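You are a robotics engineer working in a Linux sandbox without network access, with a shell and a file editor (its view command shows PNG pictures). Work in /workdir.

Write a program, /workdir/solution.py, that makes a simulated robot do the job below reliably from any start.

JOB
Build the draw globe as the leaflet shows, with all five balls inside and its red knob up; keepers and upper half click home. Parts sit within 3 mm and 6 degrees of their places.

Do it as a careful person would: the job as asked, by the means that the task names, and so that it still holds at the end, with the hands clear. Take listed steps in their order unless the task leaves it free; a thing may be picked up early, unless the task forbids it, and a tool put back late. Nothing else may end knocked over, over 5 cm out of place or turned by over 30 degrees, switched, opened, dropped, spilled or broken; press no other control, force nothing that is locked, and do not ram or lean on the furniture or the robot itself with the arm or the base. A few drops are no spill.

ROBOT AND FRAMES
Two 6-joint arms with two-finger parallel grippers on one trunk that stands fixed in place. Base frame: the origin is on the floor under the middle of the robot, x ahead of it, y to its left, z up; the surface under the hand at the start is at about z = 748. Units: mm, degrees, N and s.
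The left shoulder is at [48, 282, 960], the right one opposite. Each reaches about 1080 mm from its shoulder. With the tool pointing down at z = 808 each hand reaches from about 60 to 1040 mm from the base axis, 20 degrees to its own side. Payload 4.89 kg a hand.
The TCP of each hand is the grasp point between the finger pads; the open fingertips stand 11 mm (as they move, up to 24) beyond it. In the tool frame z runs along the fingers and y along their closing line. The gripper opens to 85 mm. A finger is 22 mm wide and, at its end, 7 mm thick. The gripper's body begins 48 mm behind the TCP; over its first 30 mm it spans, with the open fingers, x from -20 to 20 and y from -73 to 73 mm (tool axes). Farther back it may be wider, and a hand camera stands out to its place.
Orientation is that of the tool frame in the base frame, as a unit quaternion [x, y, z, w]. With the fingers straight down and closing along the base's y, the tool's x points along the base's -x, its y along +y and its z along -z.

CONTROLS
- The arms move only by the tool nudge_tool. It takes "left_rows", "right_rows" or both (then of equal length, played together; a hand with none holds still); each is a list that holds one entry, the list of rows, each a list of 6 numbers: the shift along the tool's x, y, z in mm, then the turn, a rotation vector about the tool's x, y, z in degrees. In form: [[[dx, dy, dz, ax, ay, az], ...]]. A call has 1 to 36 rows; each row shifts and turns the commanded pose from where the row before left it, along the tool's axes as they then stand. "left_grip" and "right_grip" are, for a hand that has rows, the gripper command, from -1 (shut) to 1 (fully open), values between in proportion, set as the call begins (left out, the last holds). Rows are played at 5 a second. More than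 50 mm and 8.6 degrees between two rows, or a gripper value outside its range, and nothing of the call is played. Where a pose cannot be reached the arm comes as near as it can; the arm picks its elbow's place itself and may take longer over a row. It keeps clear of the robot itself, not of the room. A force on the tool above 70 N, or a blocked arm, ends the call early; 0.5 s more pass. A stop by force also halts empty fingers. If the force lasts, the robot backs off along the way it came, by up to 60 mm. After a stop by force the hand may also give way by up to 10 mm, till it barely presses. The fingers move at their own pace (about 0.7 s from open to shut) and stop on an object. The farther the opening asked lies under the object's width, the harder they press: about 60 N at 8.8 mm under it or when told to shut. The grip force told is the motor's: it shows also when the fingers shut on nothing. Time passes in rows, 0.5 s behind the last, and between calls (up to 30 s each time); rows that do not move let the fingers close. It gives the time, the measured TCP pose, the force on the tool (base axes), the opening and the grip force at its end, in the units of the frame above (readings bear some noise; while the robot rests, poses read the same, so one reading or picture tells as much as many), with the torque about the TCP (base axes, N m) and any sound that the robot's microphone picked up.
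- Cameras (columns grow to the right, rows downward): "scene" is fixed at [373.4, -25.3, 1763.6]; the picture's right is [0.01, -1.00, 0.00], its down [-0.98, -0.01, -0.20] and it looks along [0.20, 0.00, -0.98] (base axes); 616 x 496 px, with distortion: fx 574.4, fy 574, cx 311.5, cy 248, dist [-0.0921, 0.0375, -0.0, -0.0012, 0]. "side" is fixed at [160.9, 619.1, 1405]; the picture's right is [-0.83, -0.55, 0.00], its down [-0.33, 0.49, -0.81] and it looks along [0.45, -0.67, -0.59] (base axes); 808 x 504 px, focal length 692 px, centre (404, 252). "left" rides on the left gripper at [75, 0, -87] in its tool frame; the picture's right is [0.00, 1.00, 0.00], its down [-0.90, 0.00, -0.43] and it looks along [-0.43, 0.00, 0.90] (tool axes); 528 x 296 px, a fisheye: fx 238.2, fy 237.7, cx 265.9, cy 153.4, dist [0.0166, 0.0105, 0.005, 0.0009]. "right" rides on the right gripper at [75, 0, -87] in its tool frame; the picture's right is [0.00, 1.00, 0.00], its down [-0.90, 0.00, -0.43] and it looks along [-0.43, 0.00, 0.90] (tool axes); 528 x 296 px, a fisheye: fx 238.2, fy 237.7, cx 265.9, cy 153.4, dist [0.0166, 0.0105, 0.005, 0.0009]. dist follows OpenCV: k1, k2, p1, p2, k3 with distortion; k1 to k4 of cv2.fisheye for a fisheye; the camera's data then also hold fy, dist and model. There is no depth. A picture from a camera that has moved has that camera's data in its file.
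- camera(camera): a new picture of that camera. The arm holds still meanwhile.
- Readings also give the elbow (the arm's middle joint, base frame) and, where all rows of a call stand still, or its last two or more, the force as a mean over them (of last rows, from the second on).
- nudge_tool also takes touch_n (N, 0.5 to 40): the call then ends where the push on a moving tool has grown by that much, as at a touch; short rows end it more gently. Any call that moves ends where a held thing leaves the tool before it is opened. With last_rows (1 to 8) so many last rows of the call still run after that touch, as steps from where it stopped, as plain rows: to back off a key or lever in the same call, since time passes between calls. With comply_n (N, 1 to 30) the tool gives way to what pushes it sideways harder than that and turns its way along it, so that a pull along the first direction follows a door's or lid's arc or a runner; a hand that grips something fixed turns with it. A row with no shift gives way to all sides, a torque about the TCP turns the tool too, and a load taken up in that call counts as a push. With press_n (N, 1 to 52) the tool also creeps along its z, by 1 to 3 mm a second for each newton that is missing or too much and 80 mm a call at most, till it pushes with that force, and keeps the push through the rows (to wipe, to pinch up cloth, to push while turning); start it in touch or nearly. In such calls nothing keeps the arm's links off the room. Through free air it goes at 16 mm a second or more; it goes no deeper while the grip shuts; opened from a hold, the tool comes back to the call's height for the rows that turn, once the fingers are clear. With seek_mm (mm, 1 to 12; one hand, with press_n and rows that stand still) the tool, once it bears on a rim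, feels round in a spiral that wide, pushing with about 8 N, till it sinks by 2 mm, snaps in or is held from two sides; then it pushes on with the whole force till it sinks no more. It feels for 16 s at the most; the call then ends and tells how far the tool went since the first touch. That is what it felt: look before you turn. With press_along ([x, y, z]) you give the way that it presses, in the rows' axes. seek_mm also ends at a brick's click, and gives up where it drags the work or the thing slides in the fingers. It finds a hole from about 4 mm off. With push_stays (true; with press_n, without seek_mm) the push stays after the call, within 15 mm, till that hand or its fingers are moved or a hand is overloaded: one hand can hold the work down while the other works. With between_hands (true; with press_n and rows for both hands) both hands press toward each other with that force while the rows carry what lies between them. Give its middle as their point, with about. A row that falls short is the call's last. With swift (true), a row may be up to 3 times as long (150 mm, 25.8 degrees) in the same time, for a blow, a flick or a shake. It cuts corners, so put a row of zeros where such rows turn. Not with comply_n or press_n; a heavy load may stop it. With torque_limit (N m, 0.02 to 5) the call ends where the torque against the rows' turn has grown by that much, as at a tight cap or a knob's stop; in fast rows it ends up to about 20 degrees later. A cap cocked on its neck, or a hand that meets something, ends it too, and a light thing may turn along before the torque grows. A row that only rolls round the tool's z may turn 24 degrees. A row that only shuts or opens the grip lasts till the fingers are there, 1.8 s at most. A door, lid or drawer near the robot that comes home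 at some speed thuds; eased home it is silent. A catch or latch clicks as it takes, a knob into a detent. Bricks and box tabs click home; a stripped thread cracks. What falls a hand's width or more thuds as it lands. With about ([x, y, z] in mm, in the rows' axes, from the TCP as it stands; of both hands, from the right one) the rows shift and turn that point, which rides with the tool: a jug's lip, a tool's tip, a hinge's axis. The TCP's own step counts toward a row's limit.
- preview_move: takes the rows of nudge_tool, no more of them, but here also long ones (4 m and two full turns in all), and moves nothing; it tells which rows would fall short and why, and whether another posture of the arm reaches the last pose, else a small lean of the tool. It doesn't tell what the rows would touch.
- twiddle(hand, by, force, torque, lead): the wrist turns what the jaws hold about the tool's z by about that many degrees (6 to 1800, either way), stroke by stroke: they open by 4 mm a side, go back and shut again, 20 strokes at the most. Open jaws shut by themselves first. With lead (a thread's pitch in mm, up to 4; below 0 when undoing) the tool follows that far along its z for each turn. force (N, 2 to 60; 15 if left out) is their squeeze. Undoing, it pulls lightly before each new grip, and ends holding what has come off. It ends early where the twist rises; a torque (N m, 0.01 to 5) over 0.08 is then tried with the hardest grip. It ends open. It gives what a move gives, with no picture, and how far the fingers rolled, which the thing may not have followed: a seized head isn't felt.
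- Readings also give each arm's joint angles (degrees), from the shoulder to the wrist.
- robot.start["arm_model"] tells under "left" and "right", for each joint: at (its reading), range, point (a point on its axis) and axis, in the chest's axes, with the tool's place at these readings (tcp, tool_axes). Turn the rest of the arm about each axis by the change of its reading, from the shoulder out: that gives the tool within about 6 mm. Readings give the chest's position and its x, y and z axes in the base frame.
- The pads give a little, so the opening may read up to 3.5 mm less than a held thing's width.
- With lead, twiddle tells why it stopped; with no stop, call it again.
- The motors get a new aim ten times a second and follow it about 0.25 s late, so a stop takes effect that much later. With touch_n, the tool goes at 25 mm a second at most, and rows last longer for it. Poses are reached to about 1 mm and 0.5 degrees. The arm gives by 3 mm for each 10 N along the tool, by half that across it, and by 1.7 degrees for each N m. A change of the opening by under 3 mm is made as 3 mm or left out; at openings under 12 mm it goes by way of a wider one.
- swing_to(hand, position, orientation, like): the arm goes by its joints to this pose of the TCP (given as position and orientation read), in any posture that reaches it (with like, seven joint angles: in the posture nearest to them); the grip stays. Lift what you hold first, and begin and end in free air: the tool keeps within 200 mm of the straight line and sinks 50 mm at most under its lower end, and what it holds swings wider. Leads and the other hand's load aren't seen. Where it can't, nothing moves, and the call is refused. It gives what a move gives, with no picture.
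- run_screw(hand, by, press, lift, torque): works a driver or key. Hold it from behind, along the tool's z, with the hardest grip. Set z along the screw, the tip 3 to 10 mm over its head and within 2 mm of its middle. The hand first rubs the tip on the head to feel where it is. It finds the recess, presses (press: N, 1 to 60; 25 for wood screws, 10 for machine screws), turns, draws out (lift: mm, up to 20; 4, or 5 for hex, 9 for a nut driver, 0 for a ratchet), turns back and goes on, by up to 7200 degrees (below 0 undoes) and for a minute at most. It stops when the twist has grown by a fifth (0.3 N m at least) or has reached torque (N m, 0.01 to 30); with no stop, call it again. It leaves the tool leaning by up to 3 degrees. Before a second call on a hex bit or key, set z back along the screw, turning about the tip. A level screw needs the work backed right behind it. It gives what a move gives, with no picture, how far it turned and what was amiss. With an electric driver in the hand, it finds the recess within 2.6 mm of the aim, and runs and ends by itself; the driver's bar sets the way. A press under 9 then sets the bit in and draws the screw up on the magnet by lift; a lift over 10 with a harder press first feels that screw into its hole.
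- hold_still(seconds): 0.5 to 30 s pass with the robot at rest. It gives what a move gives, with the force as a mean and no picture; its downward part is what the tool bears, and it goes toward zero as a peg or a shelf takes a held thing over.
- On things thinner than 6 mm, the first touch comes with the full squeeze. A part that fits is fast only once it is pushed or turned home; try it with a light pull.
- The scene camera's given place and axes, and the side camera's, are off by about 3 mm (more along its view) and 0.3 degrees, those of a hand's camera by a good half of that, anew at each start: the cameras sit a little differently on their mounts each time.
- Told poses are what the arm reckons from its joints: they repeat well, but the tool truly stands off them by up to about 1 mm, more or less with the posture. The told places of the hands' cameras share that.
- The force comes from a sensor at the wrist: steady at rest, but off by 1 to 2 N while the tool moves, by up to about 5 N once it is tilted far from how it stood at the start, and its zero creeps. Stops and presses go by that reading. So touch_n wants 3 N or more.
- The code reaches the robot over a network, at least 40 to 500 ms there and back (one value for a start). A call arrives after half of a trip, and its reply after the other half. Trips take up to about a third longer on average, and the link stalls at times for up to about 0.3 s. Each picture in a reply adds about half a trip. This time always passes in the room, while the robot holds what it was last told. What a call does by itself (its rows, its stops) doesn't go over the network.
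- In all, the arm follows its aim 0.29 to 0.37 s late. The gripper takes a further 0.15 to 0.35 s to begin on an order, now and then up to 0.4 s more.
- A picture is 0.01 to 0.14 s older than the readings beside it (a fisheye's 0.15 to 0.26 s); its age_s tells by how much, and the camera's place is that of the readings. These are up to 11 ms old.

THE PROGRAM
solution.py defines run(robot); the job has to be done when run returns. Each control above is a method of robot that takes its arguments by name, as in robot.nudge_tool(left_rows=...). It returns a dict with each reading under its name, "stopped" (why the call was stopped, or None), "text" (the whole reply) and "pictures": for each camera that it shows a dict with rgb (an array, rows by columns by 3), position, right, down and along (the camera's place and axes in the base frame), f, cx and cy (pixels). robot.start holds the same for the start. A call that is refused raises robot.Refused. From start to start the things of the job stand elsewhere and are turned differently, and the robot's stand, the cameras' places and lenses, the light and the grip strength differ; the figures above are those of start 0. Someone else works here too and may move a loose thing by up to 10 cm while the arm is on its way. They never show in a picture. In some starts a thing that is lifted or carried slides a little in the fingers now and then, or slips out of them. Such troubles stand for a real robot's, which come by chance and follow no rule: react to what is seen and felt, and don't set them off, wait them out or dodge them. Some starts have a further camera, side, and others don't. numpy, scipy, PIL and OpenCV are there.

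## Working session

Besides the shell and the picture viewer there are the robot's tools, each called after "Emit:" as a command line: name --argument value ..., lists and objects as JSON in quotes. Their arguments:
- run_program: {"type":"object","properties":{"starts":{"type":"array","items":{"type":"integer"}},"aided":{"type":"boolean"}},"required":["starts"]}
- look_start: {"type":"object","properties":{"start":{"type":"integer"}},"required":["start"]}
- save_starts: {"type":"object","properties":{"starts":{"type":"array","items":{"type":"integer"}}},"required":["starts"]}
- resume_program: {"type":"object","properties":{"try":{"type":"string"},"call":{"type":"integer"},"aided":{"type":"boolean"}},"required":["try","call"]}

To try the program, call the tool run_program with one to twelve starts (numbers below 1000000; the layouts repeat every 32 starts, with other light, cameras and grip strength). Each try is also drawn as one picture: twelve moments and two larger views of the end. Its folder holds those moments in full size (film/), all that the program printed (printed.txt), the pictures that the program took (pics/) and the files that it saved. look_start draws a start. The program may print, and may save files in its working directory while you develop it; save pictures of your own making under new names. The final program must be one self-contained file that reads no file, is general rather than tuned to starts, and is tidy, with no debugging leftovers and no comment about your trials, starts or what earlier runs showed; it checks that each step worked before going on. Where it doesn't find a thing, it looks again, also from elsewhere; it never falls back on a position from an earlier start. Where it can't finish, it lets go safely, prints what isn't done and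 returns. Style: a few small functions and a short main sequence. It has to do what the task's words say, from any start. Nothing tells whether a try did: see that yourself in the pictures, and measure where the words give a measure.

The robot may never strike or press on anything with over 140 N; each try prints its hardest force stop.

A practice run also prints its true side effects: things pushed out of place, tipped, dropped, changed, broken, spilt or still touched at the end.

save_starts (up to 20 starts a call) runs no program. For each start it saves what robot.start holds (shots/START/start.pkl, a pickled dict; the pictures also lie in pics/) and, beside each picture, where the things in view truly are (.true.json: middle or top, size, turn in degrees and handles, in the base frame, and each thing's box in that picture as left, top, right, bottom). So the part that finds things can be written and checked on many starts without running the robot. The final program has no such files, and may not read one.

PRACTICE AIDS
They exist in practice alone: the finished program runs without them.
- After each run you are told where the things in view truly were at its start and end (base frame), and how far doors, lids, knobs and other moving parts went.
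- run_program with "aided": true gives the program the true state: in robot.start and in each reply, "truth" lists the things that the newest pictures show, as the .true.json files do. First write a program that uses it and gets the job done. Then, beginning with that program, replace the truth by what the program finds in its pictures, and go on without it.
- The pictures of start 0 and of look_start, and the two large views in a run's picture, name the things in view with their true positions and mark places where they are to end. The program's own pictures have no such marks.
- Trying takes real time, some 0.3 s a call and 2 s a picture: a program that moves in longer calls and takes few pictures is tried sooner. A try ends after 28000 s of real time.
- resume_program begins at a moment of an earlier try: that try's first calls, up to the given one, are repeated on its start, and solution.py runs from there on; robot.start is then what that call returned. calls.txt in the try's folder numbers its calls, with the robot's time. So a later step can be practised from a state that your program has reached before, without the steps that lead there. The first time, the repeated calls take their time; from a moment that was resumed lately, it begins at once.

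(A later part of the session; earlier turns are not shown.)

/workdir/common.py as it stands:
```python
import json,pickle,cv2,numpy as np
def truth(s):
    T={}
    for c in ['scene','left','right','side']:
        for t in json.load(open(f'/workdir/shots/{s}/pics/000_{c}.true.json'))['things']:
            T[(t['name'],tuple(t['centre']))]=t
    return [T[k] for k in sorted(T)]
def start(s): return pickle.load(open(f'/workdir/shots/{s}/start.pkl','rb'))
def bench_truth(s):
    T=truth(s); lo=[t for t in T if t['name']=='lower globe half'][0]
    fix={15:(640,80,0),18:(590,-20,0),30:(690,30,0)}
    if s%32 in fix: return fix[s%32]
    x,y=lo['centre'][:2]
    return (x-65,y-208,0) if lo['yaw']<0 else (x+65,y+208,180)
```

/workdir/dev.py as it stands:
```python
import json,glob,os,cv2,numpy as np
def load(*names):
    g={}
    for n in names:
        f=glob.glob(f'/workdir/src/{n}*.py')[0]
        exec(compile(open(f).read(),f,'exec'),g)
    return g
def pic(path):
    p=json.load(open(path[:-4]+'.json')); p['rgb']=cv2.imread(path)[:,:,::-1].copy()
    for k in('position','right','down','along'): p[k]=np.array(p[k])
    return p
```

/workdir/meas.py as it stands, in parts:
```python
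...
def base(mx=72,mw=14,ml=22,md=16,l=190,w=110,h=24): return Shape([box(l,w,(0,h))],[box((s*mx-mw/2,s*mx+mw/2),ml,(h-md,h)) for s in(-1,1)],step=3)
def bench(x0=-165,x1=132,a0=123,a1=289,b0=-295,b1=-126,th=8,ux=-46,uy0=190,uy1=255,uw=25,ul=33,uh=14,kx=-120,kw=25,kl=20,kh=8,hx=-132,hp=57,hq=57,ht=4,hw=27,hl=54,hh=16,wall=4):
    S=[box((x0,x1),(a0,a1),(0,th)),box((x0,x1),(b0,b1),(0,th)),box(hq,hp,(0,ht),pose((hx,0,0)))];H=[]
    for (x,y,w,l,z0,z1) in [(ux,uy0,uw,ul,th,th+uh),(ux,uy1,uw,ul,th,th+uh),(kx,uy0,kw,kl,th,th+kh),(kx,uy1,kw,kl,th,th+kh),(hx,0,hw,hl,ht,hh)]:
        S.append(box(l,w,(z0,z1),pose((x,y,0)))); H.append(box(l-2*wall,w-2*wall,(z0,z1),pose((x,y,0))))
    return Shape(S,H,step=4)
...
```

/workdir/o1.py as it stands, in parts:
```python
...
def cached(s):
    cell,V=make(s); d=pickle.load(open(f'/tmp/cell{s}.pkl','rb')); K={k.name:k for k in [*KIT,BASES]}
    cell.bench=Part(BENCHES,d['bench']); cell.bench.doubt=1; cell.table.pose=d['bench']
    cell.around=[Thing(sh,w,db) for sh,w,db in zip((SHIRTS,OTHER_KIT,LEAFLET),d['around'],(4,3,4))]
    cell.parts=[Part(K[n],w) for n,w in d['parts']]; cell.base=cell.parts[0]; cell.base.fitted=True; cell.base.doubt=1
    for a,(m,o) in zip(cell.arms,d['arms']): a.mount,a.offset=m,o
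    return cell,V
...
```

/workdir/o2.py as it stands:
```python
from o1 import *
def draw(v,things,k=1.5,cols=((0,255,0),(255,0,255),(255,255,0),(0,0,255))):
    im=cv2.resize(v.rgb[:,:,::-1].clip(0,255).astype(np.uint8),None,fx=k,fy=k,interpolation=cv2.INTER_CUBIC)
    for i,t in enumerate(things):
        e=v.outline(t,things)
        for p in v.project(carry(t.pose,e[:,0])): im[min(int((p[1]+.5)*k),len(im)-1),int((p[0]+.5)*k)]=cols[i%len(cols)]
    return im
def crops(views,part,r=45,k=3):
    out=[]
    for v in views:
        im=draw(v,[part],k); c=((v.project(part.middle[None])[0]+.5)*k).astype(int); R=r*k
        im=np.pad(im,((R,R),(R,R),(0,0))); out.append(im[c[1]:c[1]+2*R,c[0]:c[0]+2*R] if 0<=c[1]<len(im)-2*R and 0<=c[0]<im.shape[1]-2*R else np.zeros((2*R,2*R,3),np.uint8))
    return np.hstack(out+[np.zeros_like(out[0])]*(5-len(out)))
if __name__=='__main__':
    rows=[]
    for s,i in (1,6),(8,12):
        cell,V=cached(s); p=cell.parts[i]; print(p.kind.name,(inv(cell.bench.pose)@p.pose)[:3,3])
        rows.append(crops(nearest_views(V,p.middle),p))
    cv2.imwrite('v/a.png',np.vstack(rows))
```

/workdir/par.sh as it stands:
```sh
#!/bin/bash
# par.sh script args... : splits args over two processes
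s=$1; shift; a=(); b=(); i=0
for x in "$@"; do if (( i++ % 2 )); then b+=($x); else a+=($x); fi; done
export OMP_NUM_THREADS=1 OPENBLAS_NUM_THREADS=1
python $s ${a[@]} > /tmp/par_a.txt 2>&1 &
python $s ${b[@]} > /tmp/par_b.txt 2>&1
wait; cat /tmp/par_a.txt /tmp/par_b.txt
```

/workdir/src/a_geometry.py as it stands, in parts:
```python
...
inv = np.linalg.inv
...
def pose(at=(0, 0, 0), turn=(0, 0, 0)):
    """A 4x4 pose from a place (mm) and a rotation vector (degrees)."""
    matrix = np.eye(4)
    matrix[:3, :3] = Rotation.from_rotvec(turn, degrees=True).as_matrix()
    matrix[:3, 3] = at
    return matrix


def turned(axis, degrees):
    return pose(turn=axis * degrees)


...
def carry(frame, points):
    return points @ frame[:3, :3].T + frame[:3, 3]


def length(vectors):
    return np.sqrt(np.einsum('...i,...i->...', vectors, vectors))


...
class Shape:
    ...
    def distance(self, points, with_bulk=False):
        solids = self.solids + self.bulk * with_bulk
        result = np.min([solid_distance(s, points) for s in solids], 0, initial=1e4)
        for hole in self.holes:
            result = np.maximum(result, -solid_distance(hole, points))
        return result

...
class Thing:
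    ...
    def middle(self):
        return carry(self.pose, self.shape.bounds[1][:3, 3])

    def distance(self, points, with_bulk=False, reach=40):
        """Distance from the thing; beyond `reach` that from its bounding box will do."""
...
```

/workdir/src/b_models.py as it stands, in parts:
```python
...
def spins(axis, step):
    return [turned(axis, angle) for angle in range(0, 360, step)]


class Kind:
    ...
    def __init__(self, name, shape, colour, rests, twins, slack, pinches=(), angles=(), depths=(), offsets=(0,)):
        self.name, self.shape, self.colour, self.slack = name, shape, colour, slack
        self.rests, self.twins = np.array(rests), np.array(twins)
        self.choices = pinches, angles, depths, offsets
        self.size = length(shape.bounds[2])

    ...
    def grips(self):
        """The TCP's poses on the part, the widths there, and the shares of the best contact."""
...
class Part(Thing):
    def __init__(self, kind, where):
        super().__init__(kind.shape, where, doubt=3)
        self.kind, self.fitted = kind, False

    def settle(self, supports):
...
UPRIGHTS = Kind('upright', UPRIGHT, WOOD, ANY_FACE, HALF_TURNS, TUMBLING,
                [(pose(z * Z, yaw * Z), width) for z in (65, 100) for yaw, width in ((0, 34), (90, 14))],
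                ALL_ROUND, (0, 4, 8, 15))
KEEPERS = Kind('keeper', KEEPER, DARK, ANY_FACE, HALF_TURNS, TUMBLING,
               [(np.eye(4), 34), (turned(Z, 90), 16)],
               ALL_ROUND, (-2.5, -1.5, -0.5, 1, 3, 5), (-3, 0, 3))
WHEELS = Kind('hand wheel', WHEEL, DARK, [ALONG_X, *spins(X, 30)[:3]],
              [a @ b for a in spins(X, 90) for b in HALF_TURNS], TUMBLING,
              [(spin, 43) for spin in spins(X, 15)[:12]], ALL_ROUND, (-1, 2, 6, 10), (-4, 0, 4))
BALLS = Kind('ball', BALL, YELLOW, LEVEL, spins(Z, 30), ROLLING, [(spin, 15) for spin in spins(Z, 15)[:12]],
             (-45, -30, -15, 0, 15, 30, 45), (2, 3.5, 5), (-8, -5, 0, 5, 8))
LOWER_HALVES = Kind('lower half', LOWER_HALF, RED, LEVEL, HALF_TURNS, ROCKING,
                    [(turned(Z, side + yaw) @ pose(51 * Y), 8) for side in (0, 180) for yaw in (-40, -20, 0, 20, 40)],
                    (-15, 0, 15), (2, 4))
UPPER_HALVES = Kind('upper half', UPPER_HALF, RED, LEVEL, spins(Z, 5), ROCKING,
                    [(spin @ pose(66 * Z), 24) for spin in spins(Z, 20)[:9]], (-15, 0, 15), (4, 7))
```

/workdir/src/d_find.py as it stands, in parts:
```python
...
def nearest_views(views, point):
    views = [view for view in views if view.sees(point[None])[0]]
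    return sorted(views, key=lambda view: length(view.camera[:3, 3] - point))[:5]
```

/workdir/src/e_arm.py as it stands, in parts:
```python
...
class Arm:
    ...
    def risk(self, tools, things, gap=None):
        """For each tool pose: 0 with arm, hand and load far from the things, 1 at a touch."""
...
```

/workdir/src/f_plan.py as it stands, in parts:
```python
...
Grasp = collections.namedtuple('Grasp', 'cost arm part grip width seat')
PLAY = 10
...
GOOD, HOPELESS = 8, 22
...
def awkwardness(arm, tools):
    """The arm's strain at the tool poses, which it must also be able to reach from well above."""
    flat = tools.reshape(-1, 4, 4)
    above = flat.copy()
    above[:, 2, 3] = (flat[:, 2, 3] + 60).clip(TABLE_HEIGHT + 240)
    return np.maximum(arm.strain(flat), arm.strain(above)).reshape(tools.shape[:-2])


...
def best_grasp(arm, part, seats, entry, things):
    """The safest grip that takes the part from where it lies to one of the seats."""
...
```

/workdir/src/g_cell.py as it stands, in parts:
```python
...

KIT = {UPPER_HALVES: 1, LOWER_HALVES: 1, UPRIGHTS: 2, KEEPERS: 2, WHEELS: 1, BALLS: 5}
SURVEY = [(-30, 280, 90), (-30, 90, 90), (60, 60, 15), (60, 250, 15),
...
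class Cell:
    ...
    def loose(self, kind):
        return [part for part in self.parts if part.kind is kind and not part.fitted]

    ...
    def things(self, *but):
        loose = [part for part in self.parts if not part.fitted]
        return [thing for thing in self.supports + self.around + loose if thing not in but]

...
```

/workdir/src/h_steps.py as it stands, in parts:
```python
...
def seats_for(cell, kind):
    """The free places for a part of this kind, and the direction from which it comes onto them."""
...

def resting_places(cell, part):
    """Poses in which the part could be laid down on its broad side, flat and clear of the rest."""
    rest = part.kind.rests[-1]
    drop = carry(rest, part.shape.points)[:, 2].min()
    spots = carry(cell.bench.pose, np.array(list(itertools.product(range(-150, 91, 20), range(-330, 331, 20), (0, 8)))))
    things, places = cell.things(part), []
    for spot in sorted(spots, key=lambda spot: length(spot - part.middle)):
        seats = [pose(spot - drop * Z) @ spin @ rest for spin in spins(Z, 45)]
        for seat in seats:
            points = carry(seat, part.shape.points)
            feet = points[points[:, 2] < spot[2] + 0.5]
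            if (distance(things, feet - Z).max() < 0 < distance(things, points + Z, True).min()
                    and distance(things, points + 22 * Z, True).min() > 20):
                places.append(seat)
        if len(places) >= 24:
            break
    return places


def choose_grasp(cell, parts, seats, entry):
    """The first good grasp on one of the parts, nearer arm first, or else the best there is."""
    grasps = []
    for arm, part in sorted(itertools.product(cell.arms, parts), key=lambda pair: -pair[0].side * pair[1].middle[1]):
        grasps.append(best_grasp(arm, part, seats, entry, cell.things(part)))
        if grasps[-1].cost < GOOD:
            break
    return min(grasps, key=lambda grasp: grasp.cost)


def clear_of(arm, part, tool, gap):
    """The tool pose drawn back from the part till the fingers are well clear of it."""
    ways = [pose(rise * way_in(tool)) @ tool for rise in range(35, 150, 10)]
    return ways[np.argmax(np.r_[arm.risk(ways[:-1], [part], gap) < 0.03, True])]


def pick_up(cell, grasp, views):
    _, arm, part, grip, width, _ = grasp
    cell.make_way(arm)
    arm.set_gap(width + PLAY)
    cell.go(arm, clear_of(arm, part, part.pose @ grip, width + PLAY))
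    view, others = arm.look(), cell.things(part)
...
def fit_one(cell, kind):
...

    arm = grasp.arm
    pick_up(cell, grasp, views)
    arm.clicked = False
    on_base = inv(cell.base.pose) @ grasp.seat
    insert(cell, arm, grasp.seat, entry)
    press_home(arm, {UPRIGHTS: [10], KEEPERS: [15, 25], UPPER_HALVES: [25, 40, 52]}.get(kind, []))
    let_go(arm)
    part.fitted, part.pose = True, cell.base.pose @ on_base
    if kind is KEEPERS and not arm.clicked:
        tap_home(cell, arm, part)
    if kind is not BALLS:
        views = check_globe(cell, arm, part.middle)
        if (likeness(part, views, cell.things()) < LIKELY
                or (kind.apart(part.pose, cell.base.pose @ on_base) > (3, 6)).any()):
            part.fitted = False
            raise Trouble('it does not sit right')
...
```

View /workdir/v/a.png

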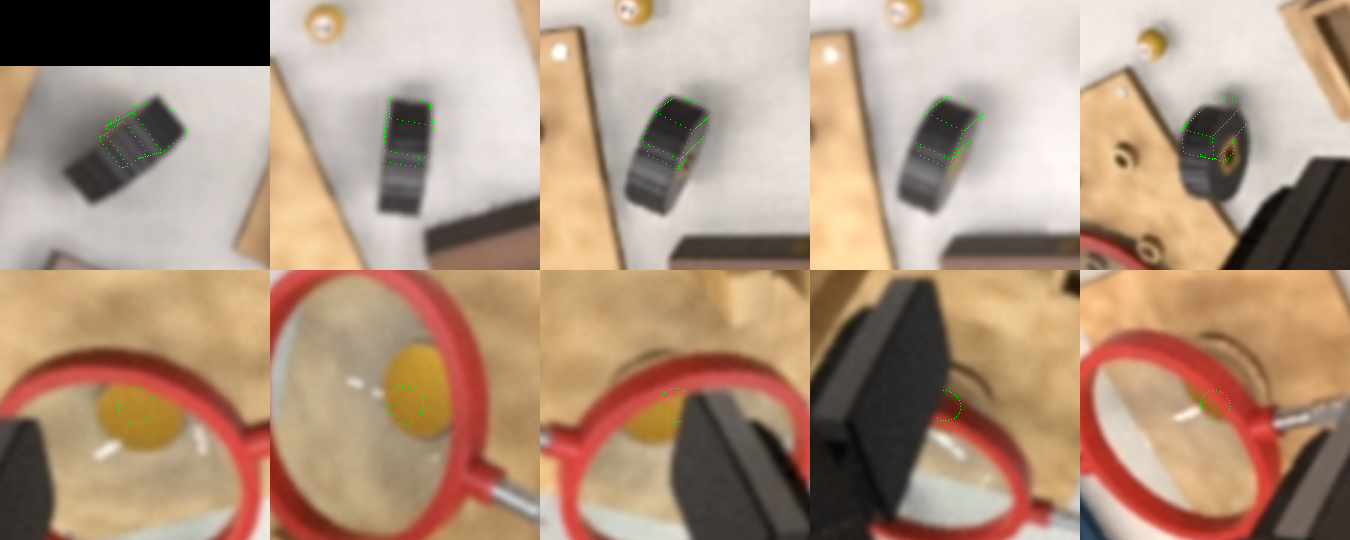

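```bash
cd /workdir && sed -i 's/KIT = {UPPER_HALVES: 1, LOWER_HALVES: 1, UPRIGHTS: 2, KEEPERS: 2, WHEELS: 1, BALLS: 5}/KIT = {UPPER_HALVES: 1, LOWER_HALVES: 1, UPRIGHTS: 2, WHEELS: 1, KEEPERS: 2, BALLS: 5}/' src/g_cell.py && time ./par.sh o1.py 1 3 5 8 9 14 15 16 17 21 24 27
cat > o3.py <<'EOF'
from o1 import *
def plan_all(cell,s):
    out=[]
    for kind in UPRIGHTS, LOWER_HALVES, KEEPERS, WHEELS, BALLS, UPPER_HALVES:
        while cell.loose(kind):
            t0=time.time(); seats,entry=seats_for(cell,kind); gr=choose_grasp(cell,cell.loose(kind),seats,entry); p=gr.part
            txt=f'{kind.name[:3]} {gr.arm.name[0]}{gr.cost:.1f}'
            if gr.cost>=HOPELESS:
                g2=choose_grasp(cell,[p],resting_places(cell,p),Z); txt+=f'->lay{g2.cost:.1f}'
                if g2.cost<HOPELESS:
                    p.pose=g2.seat; gr=choose_grasp(cell,[p],seats,entry); txt+=f'->{gr.cost:.1f}'
                if gr.cost>=HOPELESS: txt+=f' FAIL@{(inv(cell.bench.pose)@p.pose)[:3,3].round()}'
            if gr.cost<HOPELESS:
                tl=lambda T:np.degrees(np.arccos(-T[2,2]))
                txt+=f' t{tl(p.pose@gr.grip):.0f}/{tl(gr.seat@gr.grip):.0f}'
            p.fitted=True; p.pose=gr.seat if gr.cost<HOPELESS else seats[0]
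            out.append(txt+f' {time.time()-t0:.0f}s')
    print(s,' | '.join(out),flush=True)
if __name__=='__main__':
    for s in map(int,sys.argv[1:]) if sys.argv[1:] else SETS:
        cell,V=cached(s); plan_all(cell,s)
EOF
```

```text
1 3 4 38s off [-2.96 -0.94 -0.  ] base yaw err -0.0 lead 0.97
     bas 148 | upp 108 | low 112 | upr 110 | upr 103 | han 123 | kee 96 | kee 54 BAD[-3.  2.  3.]84 | bal 91 | bal 92 | bal 91 | bal 85 | bal 79
5 3 4 37s off [-0.33 -0.83  0.  ] base yaw err 0.0 lead 0.94
     bas 142 | upp 114 | low 111 | upr 120 | upr 112 | han 127 | kee 112 | kee 103 | bal 114 | bal 112 | bal 102 | bal 101 | bal 93
9 3 4 38s off [ 0.45 -0.13 -0.  ] base yaw err -0.0 lead 0.89
     bas 139 | upp 110 | low 119 | upr 121 | upr 110 | han 126 | kee 96 | kee 89 | bal 103 | bal 95 | bal 96 | bal 86 | bal 85
15 3 4 38s off [-2.03 -1.59 -0.  ] base yaw err -0.0 lead 1.0
     bas 144 | upp 114 | low 99 | upr 123 | upr 120 | han 128 | kee 93 | kee 97 | bal 134 | bal 96 | bal 96 | bal 93 | bal 90
17 3 4 41s off [-1.21  1.51  0.  ] base yaw err 0.3 lead 1.0
     bas 146 | upp 118 | low 127 | upr 111 | upr 107 | han 137 | kee 108 | kee 97 | bal 132 | bal 108 | bal 98 | bal 105 | bal 95
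24 3 5 40s off [-1.39 -0.17 -0.  ] base yaw err -0.1 lead 0.99
     bas 142 | upp 113 | low 119 | upr 125 | upr 112 | han 124 | kee 113 | kee 96 | bal 125 | bal 111 | bal 107 | bal 105 | bal 96
3 2 4 34s off [-0.55 -1.86 -0.  ] base yaw err 0.0 lead 0.99
     bas 136 | upp 108 | low 100 | upr 117 | upr 102 | han 105 | kee 101 | kee 94 | bal 112 | bal 98 | bal 86 | bal 99 | bal 80
8 2 4 36s off [-1.07 -1.51 -0.  ] base yaw err 0.1 lead 0.87
     bas 140 | upp 108 | low 108 | upr 105 | upr 95 | han 116 | kee 95 | kee 97 | bal 134 | bal 85 | bal 81 | bal 79 | bal 78
14 2 4 39s off [-1.76  0.52 -0.  ] base yaw err 0.0 lead 1.0
     bas 152 | upp 114 | low 131 | upr 106 | upr 107 | han 124 | kee 105 | kee 93 | bal 112 | bal 104 | bal 107 | bal 95 | bal 97
16 2 4 40s off [-1.88 -1.51 -0.  ] base yaw err 0.2 lead 1.0
     bas 142 | upp 105 | low 126 | upr 108 | upr 98 | han 111 | kee 110 | kee 108 | bal 104 | bal 100 | bal 84 | bal 83 | bal 80
21 3 4 38s off [ 0.79 -0.69  0.  ] base yaw err 0.1 lead 0.87
     bas 142 | upp 111 | low 111 | upr 112 | upr 100 | han 125 | kee 92 | kee 93 | bal 104 | bal 101 | bal 93 | bal 90 | bal 86
27 3 5 40s off [ 0.94 -0.81 -0.  ] base yaw err -0.0 lead 0.97
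     bas 138 | upp 108 | low 118 | upr 117 | upr 109 | han 134 | kee 101 | kee 91 | bal 118 | bal 106 | bal 107 | bal 97 | bal 96
real	4m42.526s
user	8m44.638s
sys	0m25.978s
```

```bash
cd /workdir && time timeout 570 ./par.sh o3.py 1 3 5 8 9 14 15 16 17 21 24 27
```

```text
real	9m30.003s
user	8m44.353s
sys	0m1.403s
```

```bash
cd /workdir && pkill -f o3.py; cat /tmp/par_a.txt /tmp/par_b.txt
```

```text
/workdir/o3.py:14: RuntimeWarning: invalid value encountered in arccos
  tl=lambda T:np.degrees(np.arccos(-T[2,2]))
1 upr l0.0 t0/0 0s | upr l9.2 t11/45 0s | low l0.0 t0/0 0s | kee l22.0->lay20.2->22.0 FAIL@[-130.  330.    8.] 30s | kee l22.0->lay5.4->22.0 FAIL@[90. 50.  8.] 6s | han r5.8 t29/0 4s | bal r5.1 t0/0 5s | bal r5.1 t0/nan 20s | bal l5.1 t0/0 21s | bal l5.1 tnan/0 19s | bal l13.4 t30/30 15s | upp r0.3 t0/0 0s
5 upr r0.0 t0/0 0s | upr l0.0 tnan/0 0s | low l0.0 tnan/0 0s | kee l9.8 t45/45 5s | kee r14.7 t30/60 2s | han r4.5 t30/30 4s | bal r6.4 t0/0 8s | bal r5.1 tnan/0 12s | bal l5.1 t0/nan 6s | bal r5.1 t0/0 11s | bal r5.2 t0/0 8s | upp r0.3 t0/nan 0s
9 upr l0.0 t0/0 0s | upr l0.0 t0/0 0s | low l0.0 tnan/0 0s | kee r16.2 t49/60 1s | kee l22.0->lay3.0->13.5 t30/60 1s | han r3.9 t16/15 2s | bal r5.1 tnan/0 10s | bal r5.3 t0/0 8s | bal r7.7 t0/0 9s | bal l5.1 t0/0 11s | bal l6.0 t0/0 4s | upp r0.3 t0/0 0s
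15 upr l0.0 t0/0 0s | upr l0.0 t0/0 0s | low l0.0 t0/0 0s | kee l22.0->lay4.5->13.3 t30/60 2s | kee l22.0->lay3.4->12.3 t45/45 2s | han l6.5 t31/33 2s | bal r5.1 t0/0 12s | bal l5.1 t0/0 11s | bal r5.1 t0/0 9s | bal r5.4 t0/0 16s | bal l11.7 t0/0 24s | upp r0.3 t0/0 0s
/workdir/o3.py:14: RuntimeWarning: invalid value encountered in arccos
  tl=lambda T:np.degrees(np.arccos(-T[2,2]))
3 upr l0.0 t0/0 0s | upr r0.0 t0/0 0s | low l0.0 t0/0 0s | kee l9.0 t60/30 4s | kee l9.7 t60/30 1s | han r6.6 t28/0 3s | bal r6.9 tnan/0 2s | bal r5.1 t0/0 12s | bal l5.1 t0/0 12s | bal r22.0->lay9.7->5.1 t0/0 42s | bal r22.0->lay22.0 FAIL@[-93. -40.   8.] 8s | upp r0.3 tnan/0 0s
8 upr l0.0 tnan/0 0s | upr l0.0 t0/0 0s | low l0.0 t0/0 0s | kee l8.9 t60/30 2s | kee r22.0->lay16.8->22.0 FAIL@[-150.  -70.    8.] 8s | han r6.1 t33/33 3s | bal r5.1 t0/0 12s | bal r5.1 t0/0 4s | bal l5.1 t0/0 13s | bal r5.1 t0/0 11s | bal r5.4 tnan/nan 7s | upp r0.3 t0/nan 0s
14 upr r5.2 t4/60 0s | upr r0.0 tnan/0 0s | low r0.0 t0/0 0s | kee l8.9 t60/30 1s | kee r22.0->lay2.9->12.9 t45/45 2s | han r4.1 t16/15 1s | bal l5.1 t0/0 12s | bal l5.1 t0/0 31s | bal l9.6 t0/0 46s | bal l12.6 t30/30 30s | bal l16.3 t30/30 14s | upp l0.3 t0/0 0s
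16 upr r0.1 t0/0 0s | upr l0.1 t15/15 0s | low r0.0 t0/0 0s | kee r22.0->lay13.3->14.3 t30/60 6s | kee r22.0->lay3.2->22.0 FAIL@[-70. -30.   8.] 5s | han l6.2 t21/21 2s | bal l5.1 t0/0 10s | bal l5.2 t0/0 24s | bal l5.1 t0/0 28s | bal l11.0 t0/0 21s | bal r12.6 t30/30 13s | upp l0.3 t0/nan 0s
21 upr r0.0 t0/0 0s | upr l0.0 t0/0 0s | low l0.0 t0/0 0s | kee r7.7 t57/30 3s | kee l20.4 t34/60 1s | han r5.2 t45/45 1s | bal r5.1 t0/0 12s | bal r5.1 t0/0 10s | bal r5.3 tnan/0 9s | bal r5.9 tnan/0 8s | bal l6.0 t0/0 4s | upp r0.3 t0/nan 0s
27 upr l0.0 t0/0 0s | upr l0.0 tnan/0 0s | low l0.0 t0/0 0s | kee l22.0->lay22.0 FAIL@[-32. 302.  13.] 3s | kee l22.0->lay22.0 FAIL@[-93. -81.   9.] 7s | han l3.9 t17/15 2s | bal l5.1 t0/0 11s | bal r6.6 t0/0 15s | bal r5.1 tnan/0 18s | bal l5.8 tnan/0 18s | bal l12.5 t30/30 18s | upp r0.3 t0/0 0s
```

```bash
cd /workdir && cat > o4.py <<'EOF'
from o1 import *
def assemble(cell,upto):
    for kind in UPRIGHTS, LOWER_HALVES, KEEPERS, WHEELS, BALLS, UPPER_HALVES:
        if kind is upto: return
        while cell.loose(kind):
            p=cell.loose(kind)[0]; p.pose=seats_for(cell,kind)[0][0]; p.fitted=True; p.doubt=1
def explain(cell,gr,entry):
    a,p=gr.arm,gr.part; th=cell.things(p); pick,place=p.pose@gr.grip,gr.seat@gr.grip
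    i=[k for k,x in enumerate(p.kind.grips[0]) if np.allclose(x,gr.grip)][0]
    nm=lambda t:getattr(t,'kind',None) and t.kind.name or 'env'
    br=lambda tools,gap:{nm(t)+str(k):round(r,2) for k,t in enumerate(th) if (r:=float(a.risk(tools,[t],gap).max()))>.02}
    print(p.kind.name,a.name,f'cost {gr.cost:.1f} contact {p.kind.grips[2][i]:.2f} strain',awkwardness(a,np.array([pick,place])),'tilt',np.degrees(np.arccos(-np.array([pick,place])[:,2,2].clip(-1,1))).round(),'w',gr.width,'\n   pick',br([pick],gr.width+PLAY),br([pick],gr.width),'seat',br([place],gr.width+PLAY),br([place],gr.width))
if __name__=='__main__':
    for k in KIT: t0=time.time(); print(k.name,len(k.grips[0]),round(time.time()-t0,1))
    for s,kind in (5,BALLS),(5,KEEPERS),(27,KEEPERS),(16,KEEPERS),(5,WHEELS):
        cell,V=cached(s); assemble(cell,kind); seats,entry=seats_for(cell,kind)
        for p in cell.loose(kind)[:2]:
            t0=time.time(); gr=choose_grasp(cell,[p],seats,entry); print(s,f'{time.time()-t0:.0f}s',end=' ')
            if gr.grip is not None: explain(cell,gr,entry)
            else: print('none',p.pose[2,:3],(inv(cell.bench.pose)@p.pose)[:3,3])
EOF
OMP_NUM_THREADS=1 python o4.py
```

```text
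upper half 108 0.0
lower half 120 0.0
upright 680 0.1
hand wheel 6912 0.5
keeper 1728 0.2
ball 2520 0.1
5 2s ball right cost 2.9 contact 0.78 strain [0.01 0.  ] tilt [0. 0.] w 15 
   pick {'env0': 0.06, 'env10': 0.04} {'env0': 0.08, 'env10': 0.04} seat {'lower half3': 0.08} {'lower half3': 0.08}
5 2s ball right cost 1.6 contact 1.00 strain [0. 0.] tilt [0. 0.] w 15 
   pick {'env0': 0.06} {'env0': 0.08} seat {'lower half3': 0.08} {'lower half3': 0.08}
5 0s keeper left cost 6.0 contact 0.21 strain [0.68 0.68] tilt [45. 45.] w 34 
   pick {'bench1': 0.03} {} seat {} {'upright4': 0.11}
5 0s keeper left cost 7.1 contact 0.21 strain [0.69 0.68] tilt [45. 45.] w 34 
   pick {} {'bench1': 0.12, 'ball16': 0.03} seat {} {'upright4': 0.11}
27 1s none [-1.    0.05 -0.  ] [-93.26 -81.39   8.9 ]
27 0s none [-0.96  0.28 -0.  ] [-32.38 301.79  12.89]
16 1s none [-1.  0. -0.] [-69.26 -34.29   8.  ]
16 1s none [-1. -0. -0.] [-70.1   31.45   8.  ]
5 1s hand wheel left cost 3.6 contact 0.90 strain [0.27 0.36] tilt [30. 30.] w 43 
   pick {'env8': 0.11} {'env8': 0.08} seat {'lower half3': 0.05} {'lower half3': 0.05, 'keeper7': 0.07}
```

```bash
cd /workdir && cat > o5.py <<'EOF'
from o2 import *
rows=[]
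for s in map(int,sys.argv[1:]):
    cell,V=cached(s)
    for p in cell.loose(KEEPERS):
        print(s,(inv(cell.bench.pose)@p.pose)[:3,3].round(),p.pose[2,:3]); rows.append(crops(nearest_views(V,p.middle),p,r=55,k=2))
cv2.imwrite('v/a.png',np.vstack(rows))
EOF
python o5.py 27 16 8
```

```text
27 [-93. -81.   9.] [-1.    0.05 -0.  ]
27 [-32. 302.  13.] [-0.96  0.28 -0.  ]
16 [-69. -34.   8.] [-1.  0. -0.]
16 [-70.  31.   8.] [-1. -0. -0.]
8 [-186.  -69.    9.] [-1.    0.05 -0.  ]
8 [-133. -103.    6.] [ 0.  0. -1.]
```

View /workdir/v/a.png

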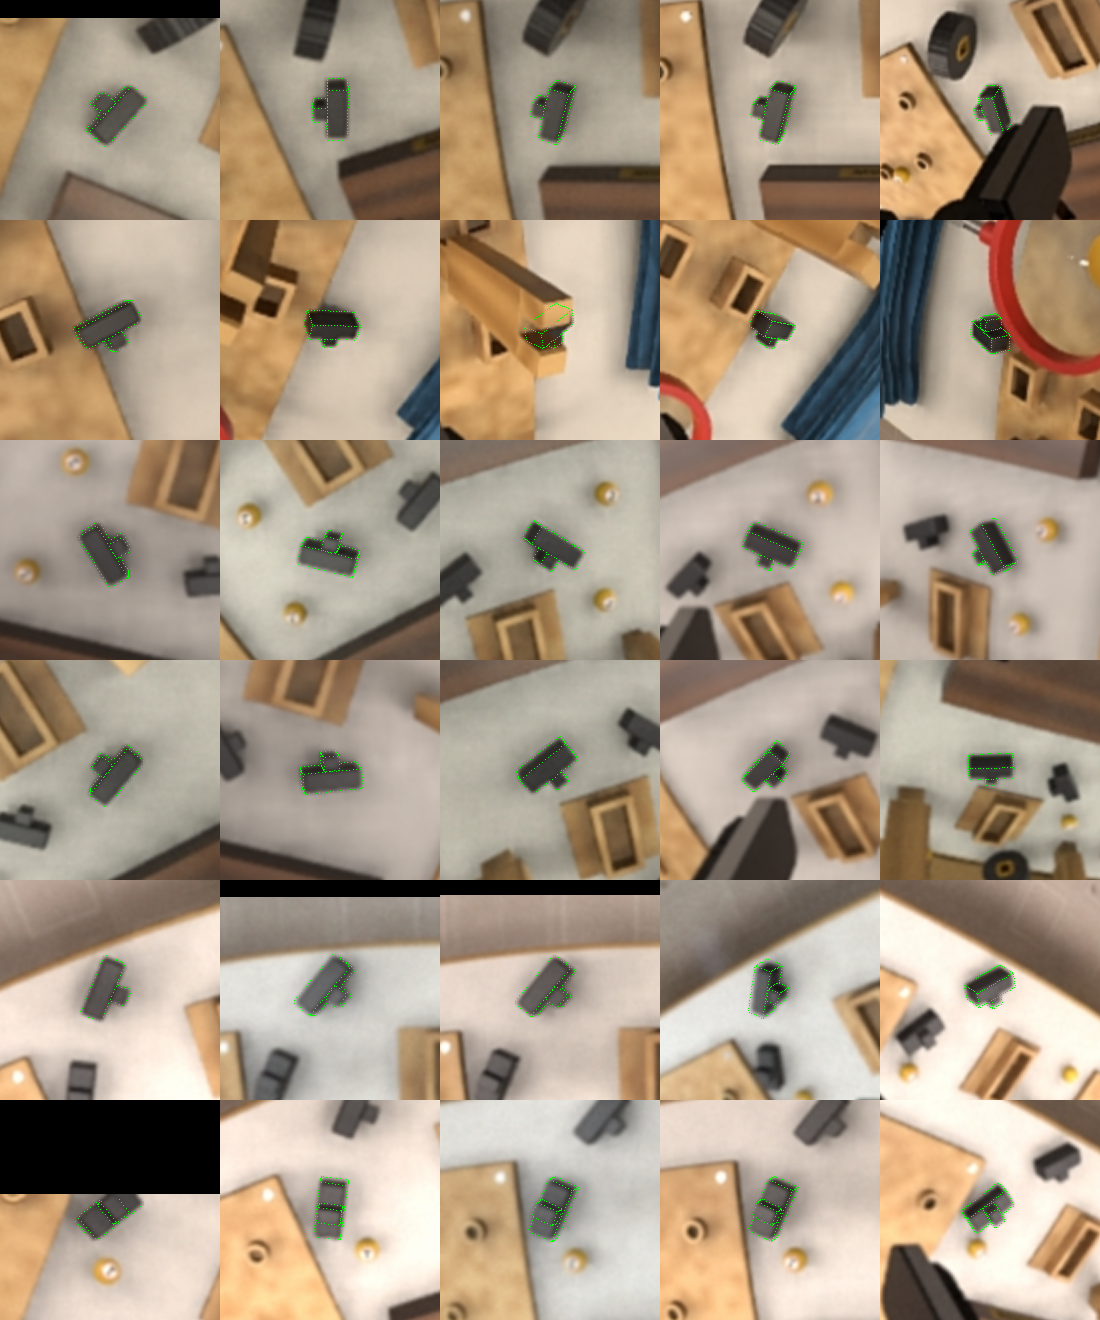

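```bash
cd /workdir && python - <<'EOF'
p='src/b_models.py'; s=open(p).read()
s=s.replace("""               [(np.eye(4), 34), (turned(Z, 90), 16)],
""","""               [(np.eye(4), 34), (turned(Z, 90), 16), (pose(-4.25 * Z, 90 * X), 20.5)],
""")
s=s.replace("""        super().__init__(kind.shape, where, doubt=3)
        self.kind, self.fitted = kind, False
""","""        super().__init__(kind.shape, where, doubt=2)
        self.kind, self.fitted = kind, False
""")
open(p,'w').write(s)
p='src/h_steps.py'; s=open(p).read()
a=s.index("def resting_places"); b=s.index("def clear_of")
s=s[:a]+'''def resting_places(cell, part):
    """Poses in which the part could be laid down flat on its broad side, the most open ones first."""
    rest, things = part.kind.rests[-1], cell.things(part)
    drop = carry(rest, part.shape.points)[:, 2].min()
    spots = np.array(list(itertools.product(range(-160, 101, 10), range(-330, 331, 10), (0, 8))))
    spots = carry(cell.bench.pose, spots[np.abs(distance(cell.supports, carry(cell.bench.pose, spots))) < 0.5])
    openness = np.min([distance(things, spots + height * Z, True) / height for height in (30, 70, 120)], 0)
    openness -= length(spots - part.middle) / 3000
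    while openness.max() > 0.3:
        spot = spots[np.argmax(openness)]
        openness[length(spots - spot) < 35] = 0
        for spin in spins(Z, 45):
            points = carry(pose(spot - drop * Z) @ spin @ rest, part.shape.points)
            feet = points[points[:, 2] < spot[2] + 0.5]
            if distance(things, feet - Z).max() < 0 < distance(things, points + Z, True).min():
                yield pose(spot - drop * Z) @ spin @ rest


def choose_grasp(arms, parts, seats, entry, things):
    """The first good grasp on one of the parts, nearer arm first, or else the best there is."""
    grasps = []
    for arm, part in sorted(itertools.product(arms, parts), key=lambda pair: -pair[0].side * pair[1].middle[1]):
        grasps.append(best_grasp(arm, part, seats, entry, [thing for thing in things if thing is not part]))
        if grasps[-1].cost < GOOD:
            break
    return min(grasps, key=lambda grasp: grasp.cost)


def choose_stopover(cell, part, seats, entry):
    """A grasp that lays the part down where a good grasp can take it on to its seat."""
    things, best = cell.things(part), Grasp(HOPELESS, None, part, None, None, None)
    for tried, place in enumerate(itertools.islice(resting_places(cell, part), 80)):
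        if best.cost < GOOD + tried / 8:
            break
        grasp = choose_grasp(cell.arms, [part], [place], Z, things)
        if grasp.cost < best.cost:
            onward = choose_grasp(cell.arms, [Part(part.kind, place)], seats, entry, things)
            best = min(best, grasp._replace(cost=max(grasp.cost, onward.cost)), key=lambda grasp: grasp.cost)
    return best


'''+s[b:]
s=s.replace("part.fitted, part.pose = True, cell.base.pose @ on_base","part.fitted, part.doubt, part.pose = True, 1, cell.base.pose @ on_base")
open(p,'w').write(s)
EOF
cat > o3.py <<'EOF'
from o1 import *
tl=lambda T:np.degrees(np.arccos(-T[2,2].clip(-1,1)))
def desc(gr): return f'{gr.arm.name[0]}{gr.cost:.0f} t{tl(gr.part.pose@gr.grip):.0f}/{tl(gr.seat@gr.grip):.0f}' if gr.cost<HOPELESS else 'X'
def plan_all(cell,s):
    out=[]
    for kind in UPRIGHTS, LOWER_HALVES, KEEPERS, WHEELS, BALLS, UPPER_HALVES:
        while cell.loose(kind):
            t0=time.time(); seats,entry=seats_for(cell,kind); gr=choose_grasp(cell.arms,cell.loose(kind),seats,entry,cell.things()); p=gr.part
            txt=f'{kind.name[:3]} {desc(gr)}'
            if gr.cost>=14:
                g2=choose_stopover(cell,p,seats,entry); txt+=f' =>{desc(g2)}'
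                if g2.cost<gr.cost-3:
                    p.pose=g2.seat; gr=choose_grasp(cell.arms,[p],seats,entry,cell.things()); txt+=f' =>{desc(gr)}'
                if gr.cost>=HOPELESS: txt+=f' FAIL@{(inv(cell.bench.pose)@p.pose)[:3,3].round()}'
            p.fitted=True; p.doubt=1; p.pose=gr.seat if gr.cost<HOPELESS else seats[0]
            if gr.cost>4 or time.time()-t0>4 or '=>' in txt: out.append(txt+f' {time.time()-t0:.0f}s')
    print(s,' | '.join(out),flush=True)
if __name__=='__main__':
    for s in map(int,sys.argv[1:]) if sys.argv[1:] else SETS:
        cell,V=cached(s); plan_all(cell,s)
EOF
time timeout 570 ./par.sh o3.py 1 3 5 8 9 14 15 16 17 21 24 27
```

```text
1 upr l9 t11/45 0s | kee X =>r14 t21/75 =>l6 t45/45 70s | kee X =>l6 t0/0 =>l6 t60/30 2s | bal r2 t0/0 7s | bal l2 t0/0 7s | bal l2 t0/0 7s | bal r12 t0/0 11s
5 kee l6 t45/45 0s | kee r12 t30/60 2s
9 kee r14 t49/60 =>l6 t20/15 =>l6 t45/45 7s | kee X =>l6 t0/0 =>l6 t45/45 1s | bal r5 t0/0 2s
15 kee X =>l6 t0/0 =>l6 t45/45 2s | kee X =>l6 t0/0 =>l6 t45/45 1s | bal l4 t0/0 3s
17 upr l6 t51/30 0s | kee l6 t45/45 0s | kee X =>l6 t15/30 =>l6 t60/30 3s | han l4 t45/45 0s | bal r4 t0/0 2s | bal r7 t0/0 7s | bal l2 t0/0 29s | bal r2 t0/0 27s | bal r15 t0/0 =>r4 t0/0 =>r2 t0/0 56s
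24 kee l6 t45/45 1s | kee X =>l10 t30/60 =>l8 t45/45 17s | bal X =>X FAIL@[-120.   -2.   11.] 26s
3 kee l6 t45/45 0s | kee l7 t60/30 0s | bal l20 t15/15 =>r4 t15/15 =>r2 t0/0 18s | bal X =>X FAIL@[-93. -40.   8.] 213s
8 kee r6 t45/45 0s | kee X =>r15 t15/75 =>l6 t45/45 63s
14 upr r5 t4/60 0s | kee l6 t45/45 1s | kee X =>r9 t0/0 =>r6 t45/45 16s | bal l2 t0/0 25s | bal l5 t0/0 25s | bal l12 t30/30 29s | bal l14 t30/30 13s
16 kee X =>r6 t15/15 =>r6 t45/45 7s | kee X =>l11 t0/0 =>l11 t30/60 36s | bal l7 t0/0 4s | bal l2 t0/0 12s | bal l2 t0/0 12s | bal r12 t30/30 12s
21 kee l6 t42/45 0s | kee X =>l6 t4/0 =>l6 t60/30 6s | han r4 t45/45 0s
27 kee X =>l6 t16/0 =>l6 t45/45 5s | kee X =>l6 t3/0 =>r6 t45/45 2s | bal l7 t0/0 5s
real	8m53.510s
user	14m9.114s
sys	0m0.268s
```

```bash
cd /workdir && cat > o5.py <<'EOF'
from o2 import *
rows=[]
for a in sys.argv[1:]:
    s,x,y=map(int,a.split(',')); cell,V=cached(s)
    p=min(cell.parts[1:],key=lambda p:length((inv(cell.bench.pose)@p.pose)[:2,3]-(x,y)))
    print(s,(inv(cell.bench.pose)@p.pose)[:3,3].round(1),'in base',(inv(cell.base.pose)@p.pose)[:3,3].round(1),p.pose[2,:3]); rows.append(crops(nearest_views(V,p.middle),p,r=45,k=3))
cv2.imwrite('v/a.png',np.vstack(rows))
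EOF
python o5.py 3,-93,-40 24,-120,-2; python - <<'EOF'
import common,numpy as np
for s in range(32):
    T=common.truth(s); b=[t for t in T if t['name']=='draw globe base'][0]; bx,by,byaw=common.bench_truth(s)
    c,sn=np.cos(np.radians(b['yaw'])),np.sin(np.radians(b['yaw'])); o=[]
    for t in T:
        if t['name'] in('number ball','axle keeper','hand wheel'):
            d=np.array(t['centre'][:2])-b['centre'][:2]; l=np.array([c*d[0]+sn*d[1],-sn*d[0]+c*d[1]])
            g=np.linalg.norm((np.abs(l)-(95,55)).clip(0))
            if g<36: o.append(f"{t['name'][-6:]}{l.round()} {g:.0f}")
    print(s,*o)
EOF
```

```text
3 [-92.7 -40.4   7.5] in base [-105.8  -39.4    7.5] [0. 0. 1.]
24 [-119.8   -1.7   11.5] in base [  -2.6 -127.8   11.5] [ 0. -0.  1.]
0
1
2 r ball[-81. -72.] 17
3 r ball[-105.  -40.] 10
4
5
6 r ball[23. 89.] 34
7
8
9
10
11
12
13 keeper[ 24. -80.] 25 r ball[-88. -82.] 27
14
15 r ball[99. 79.] 24
16
17
18 r ball[ 76. -84.] 29
19 r ball[-119.  -30.] 24 r ball[-69.  88.] 33
20 r ball[117.  17.] 22
21
22
23
24 keeper[-108.  -83.] 31
25
26
27
28 r ball[ 58. -82.] 27 r ball[-70.  80.] 25
29
30 r ball[-14.  81.] 26
31
```

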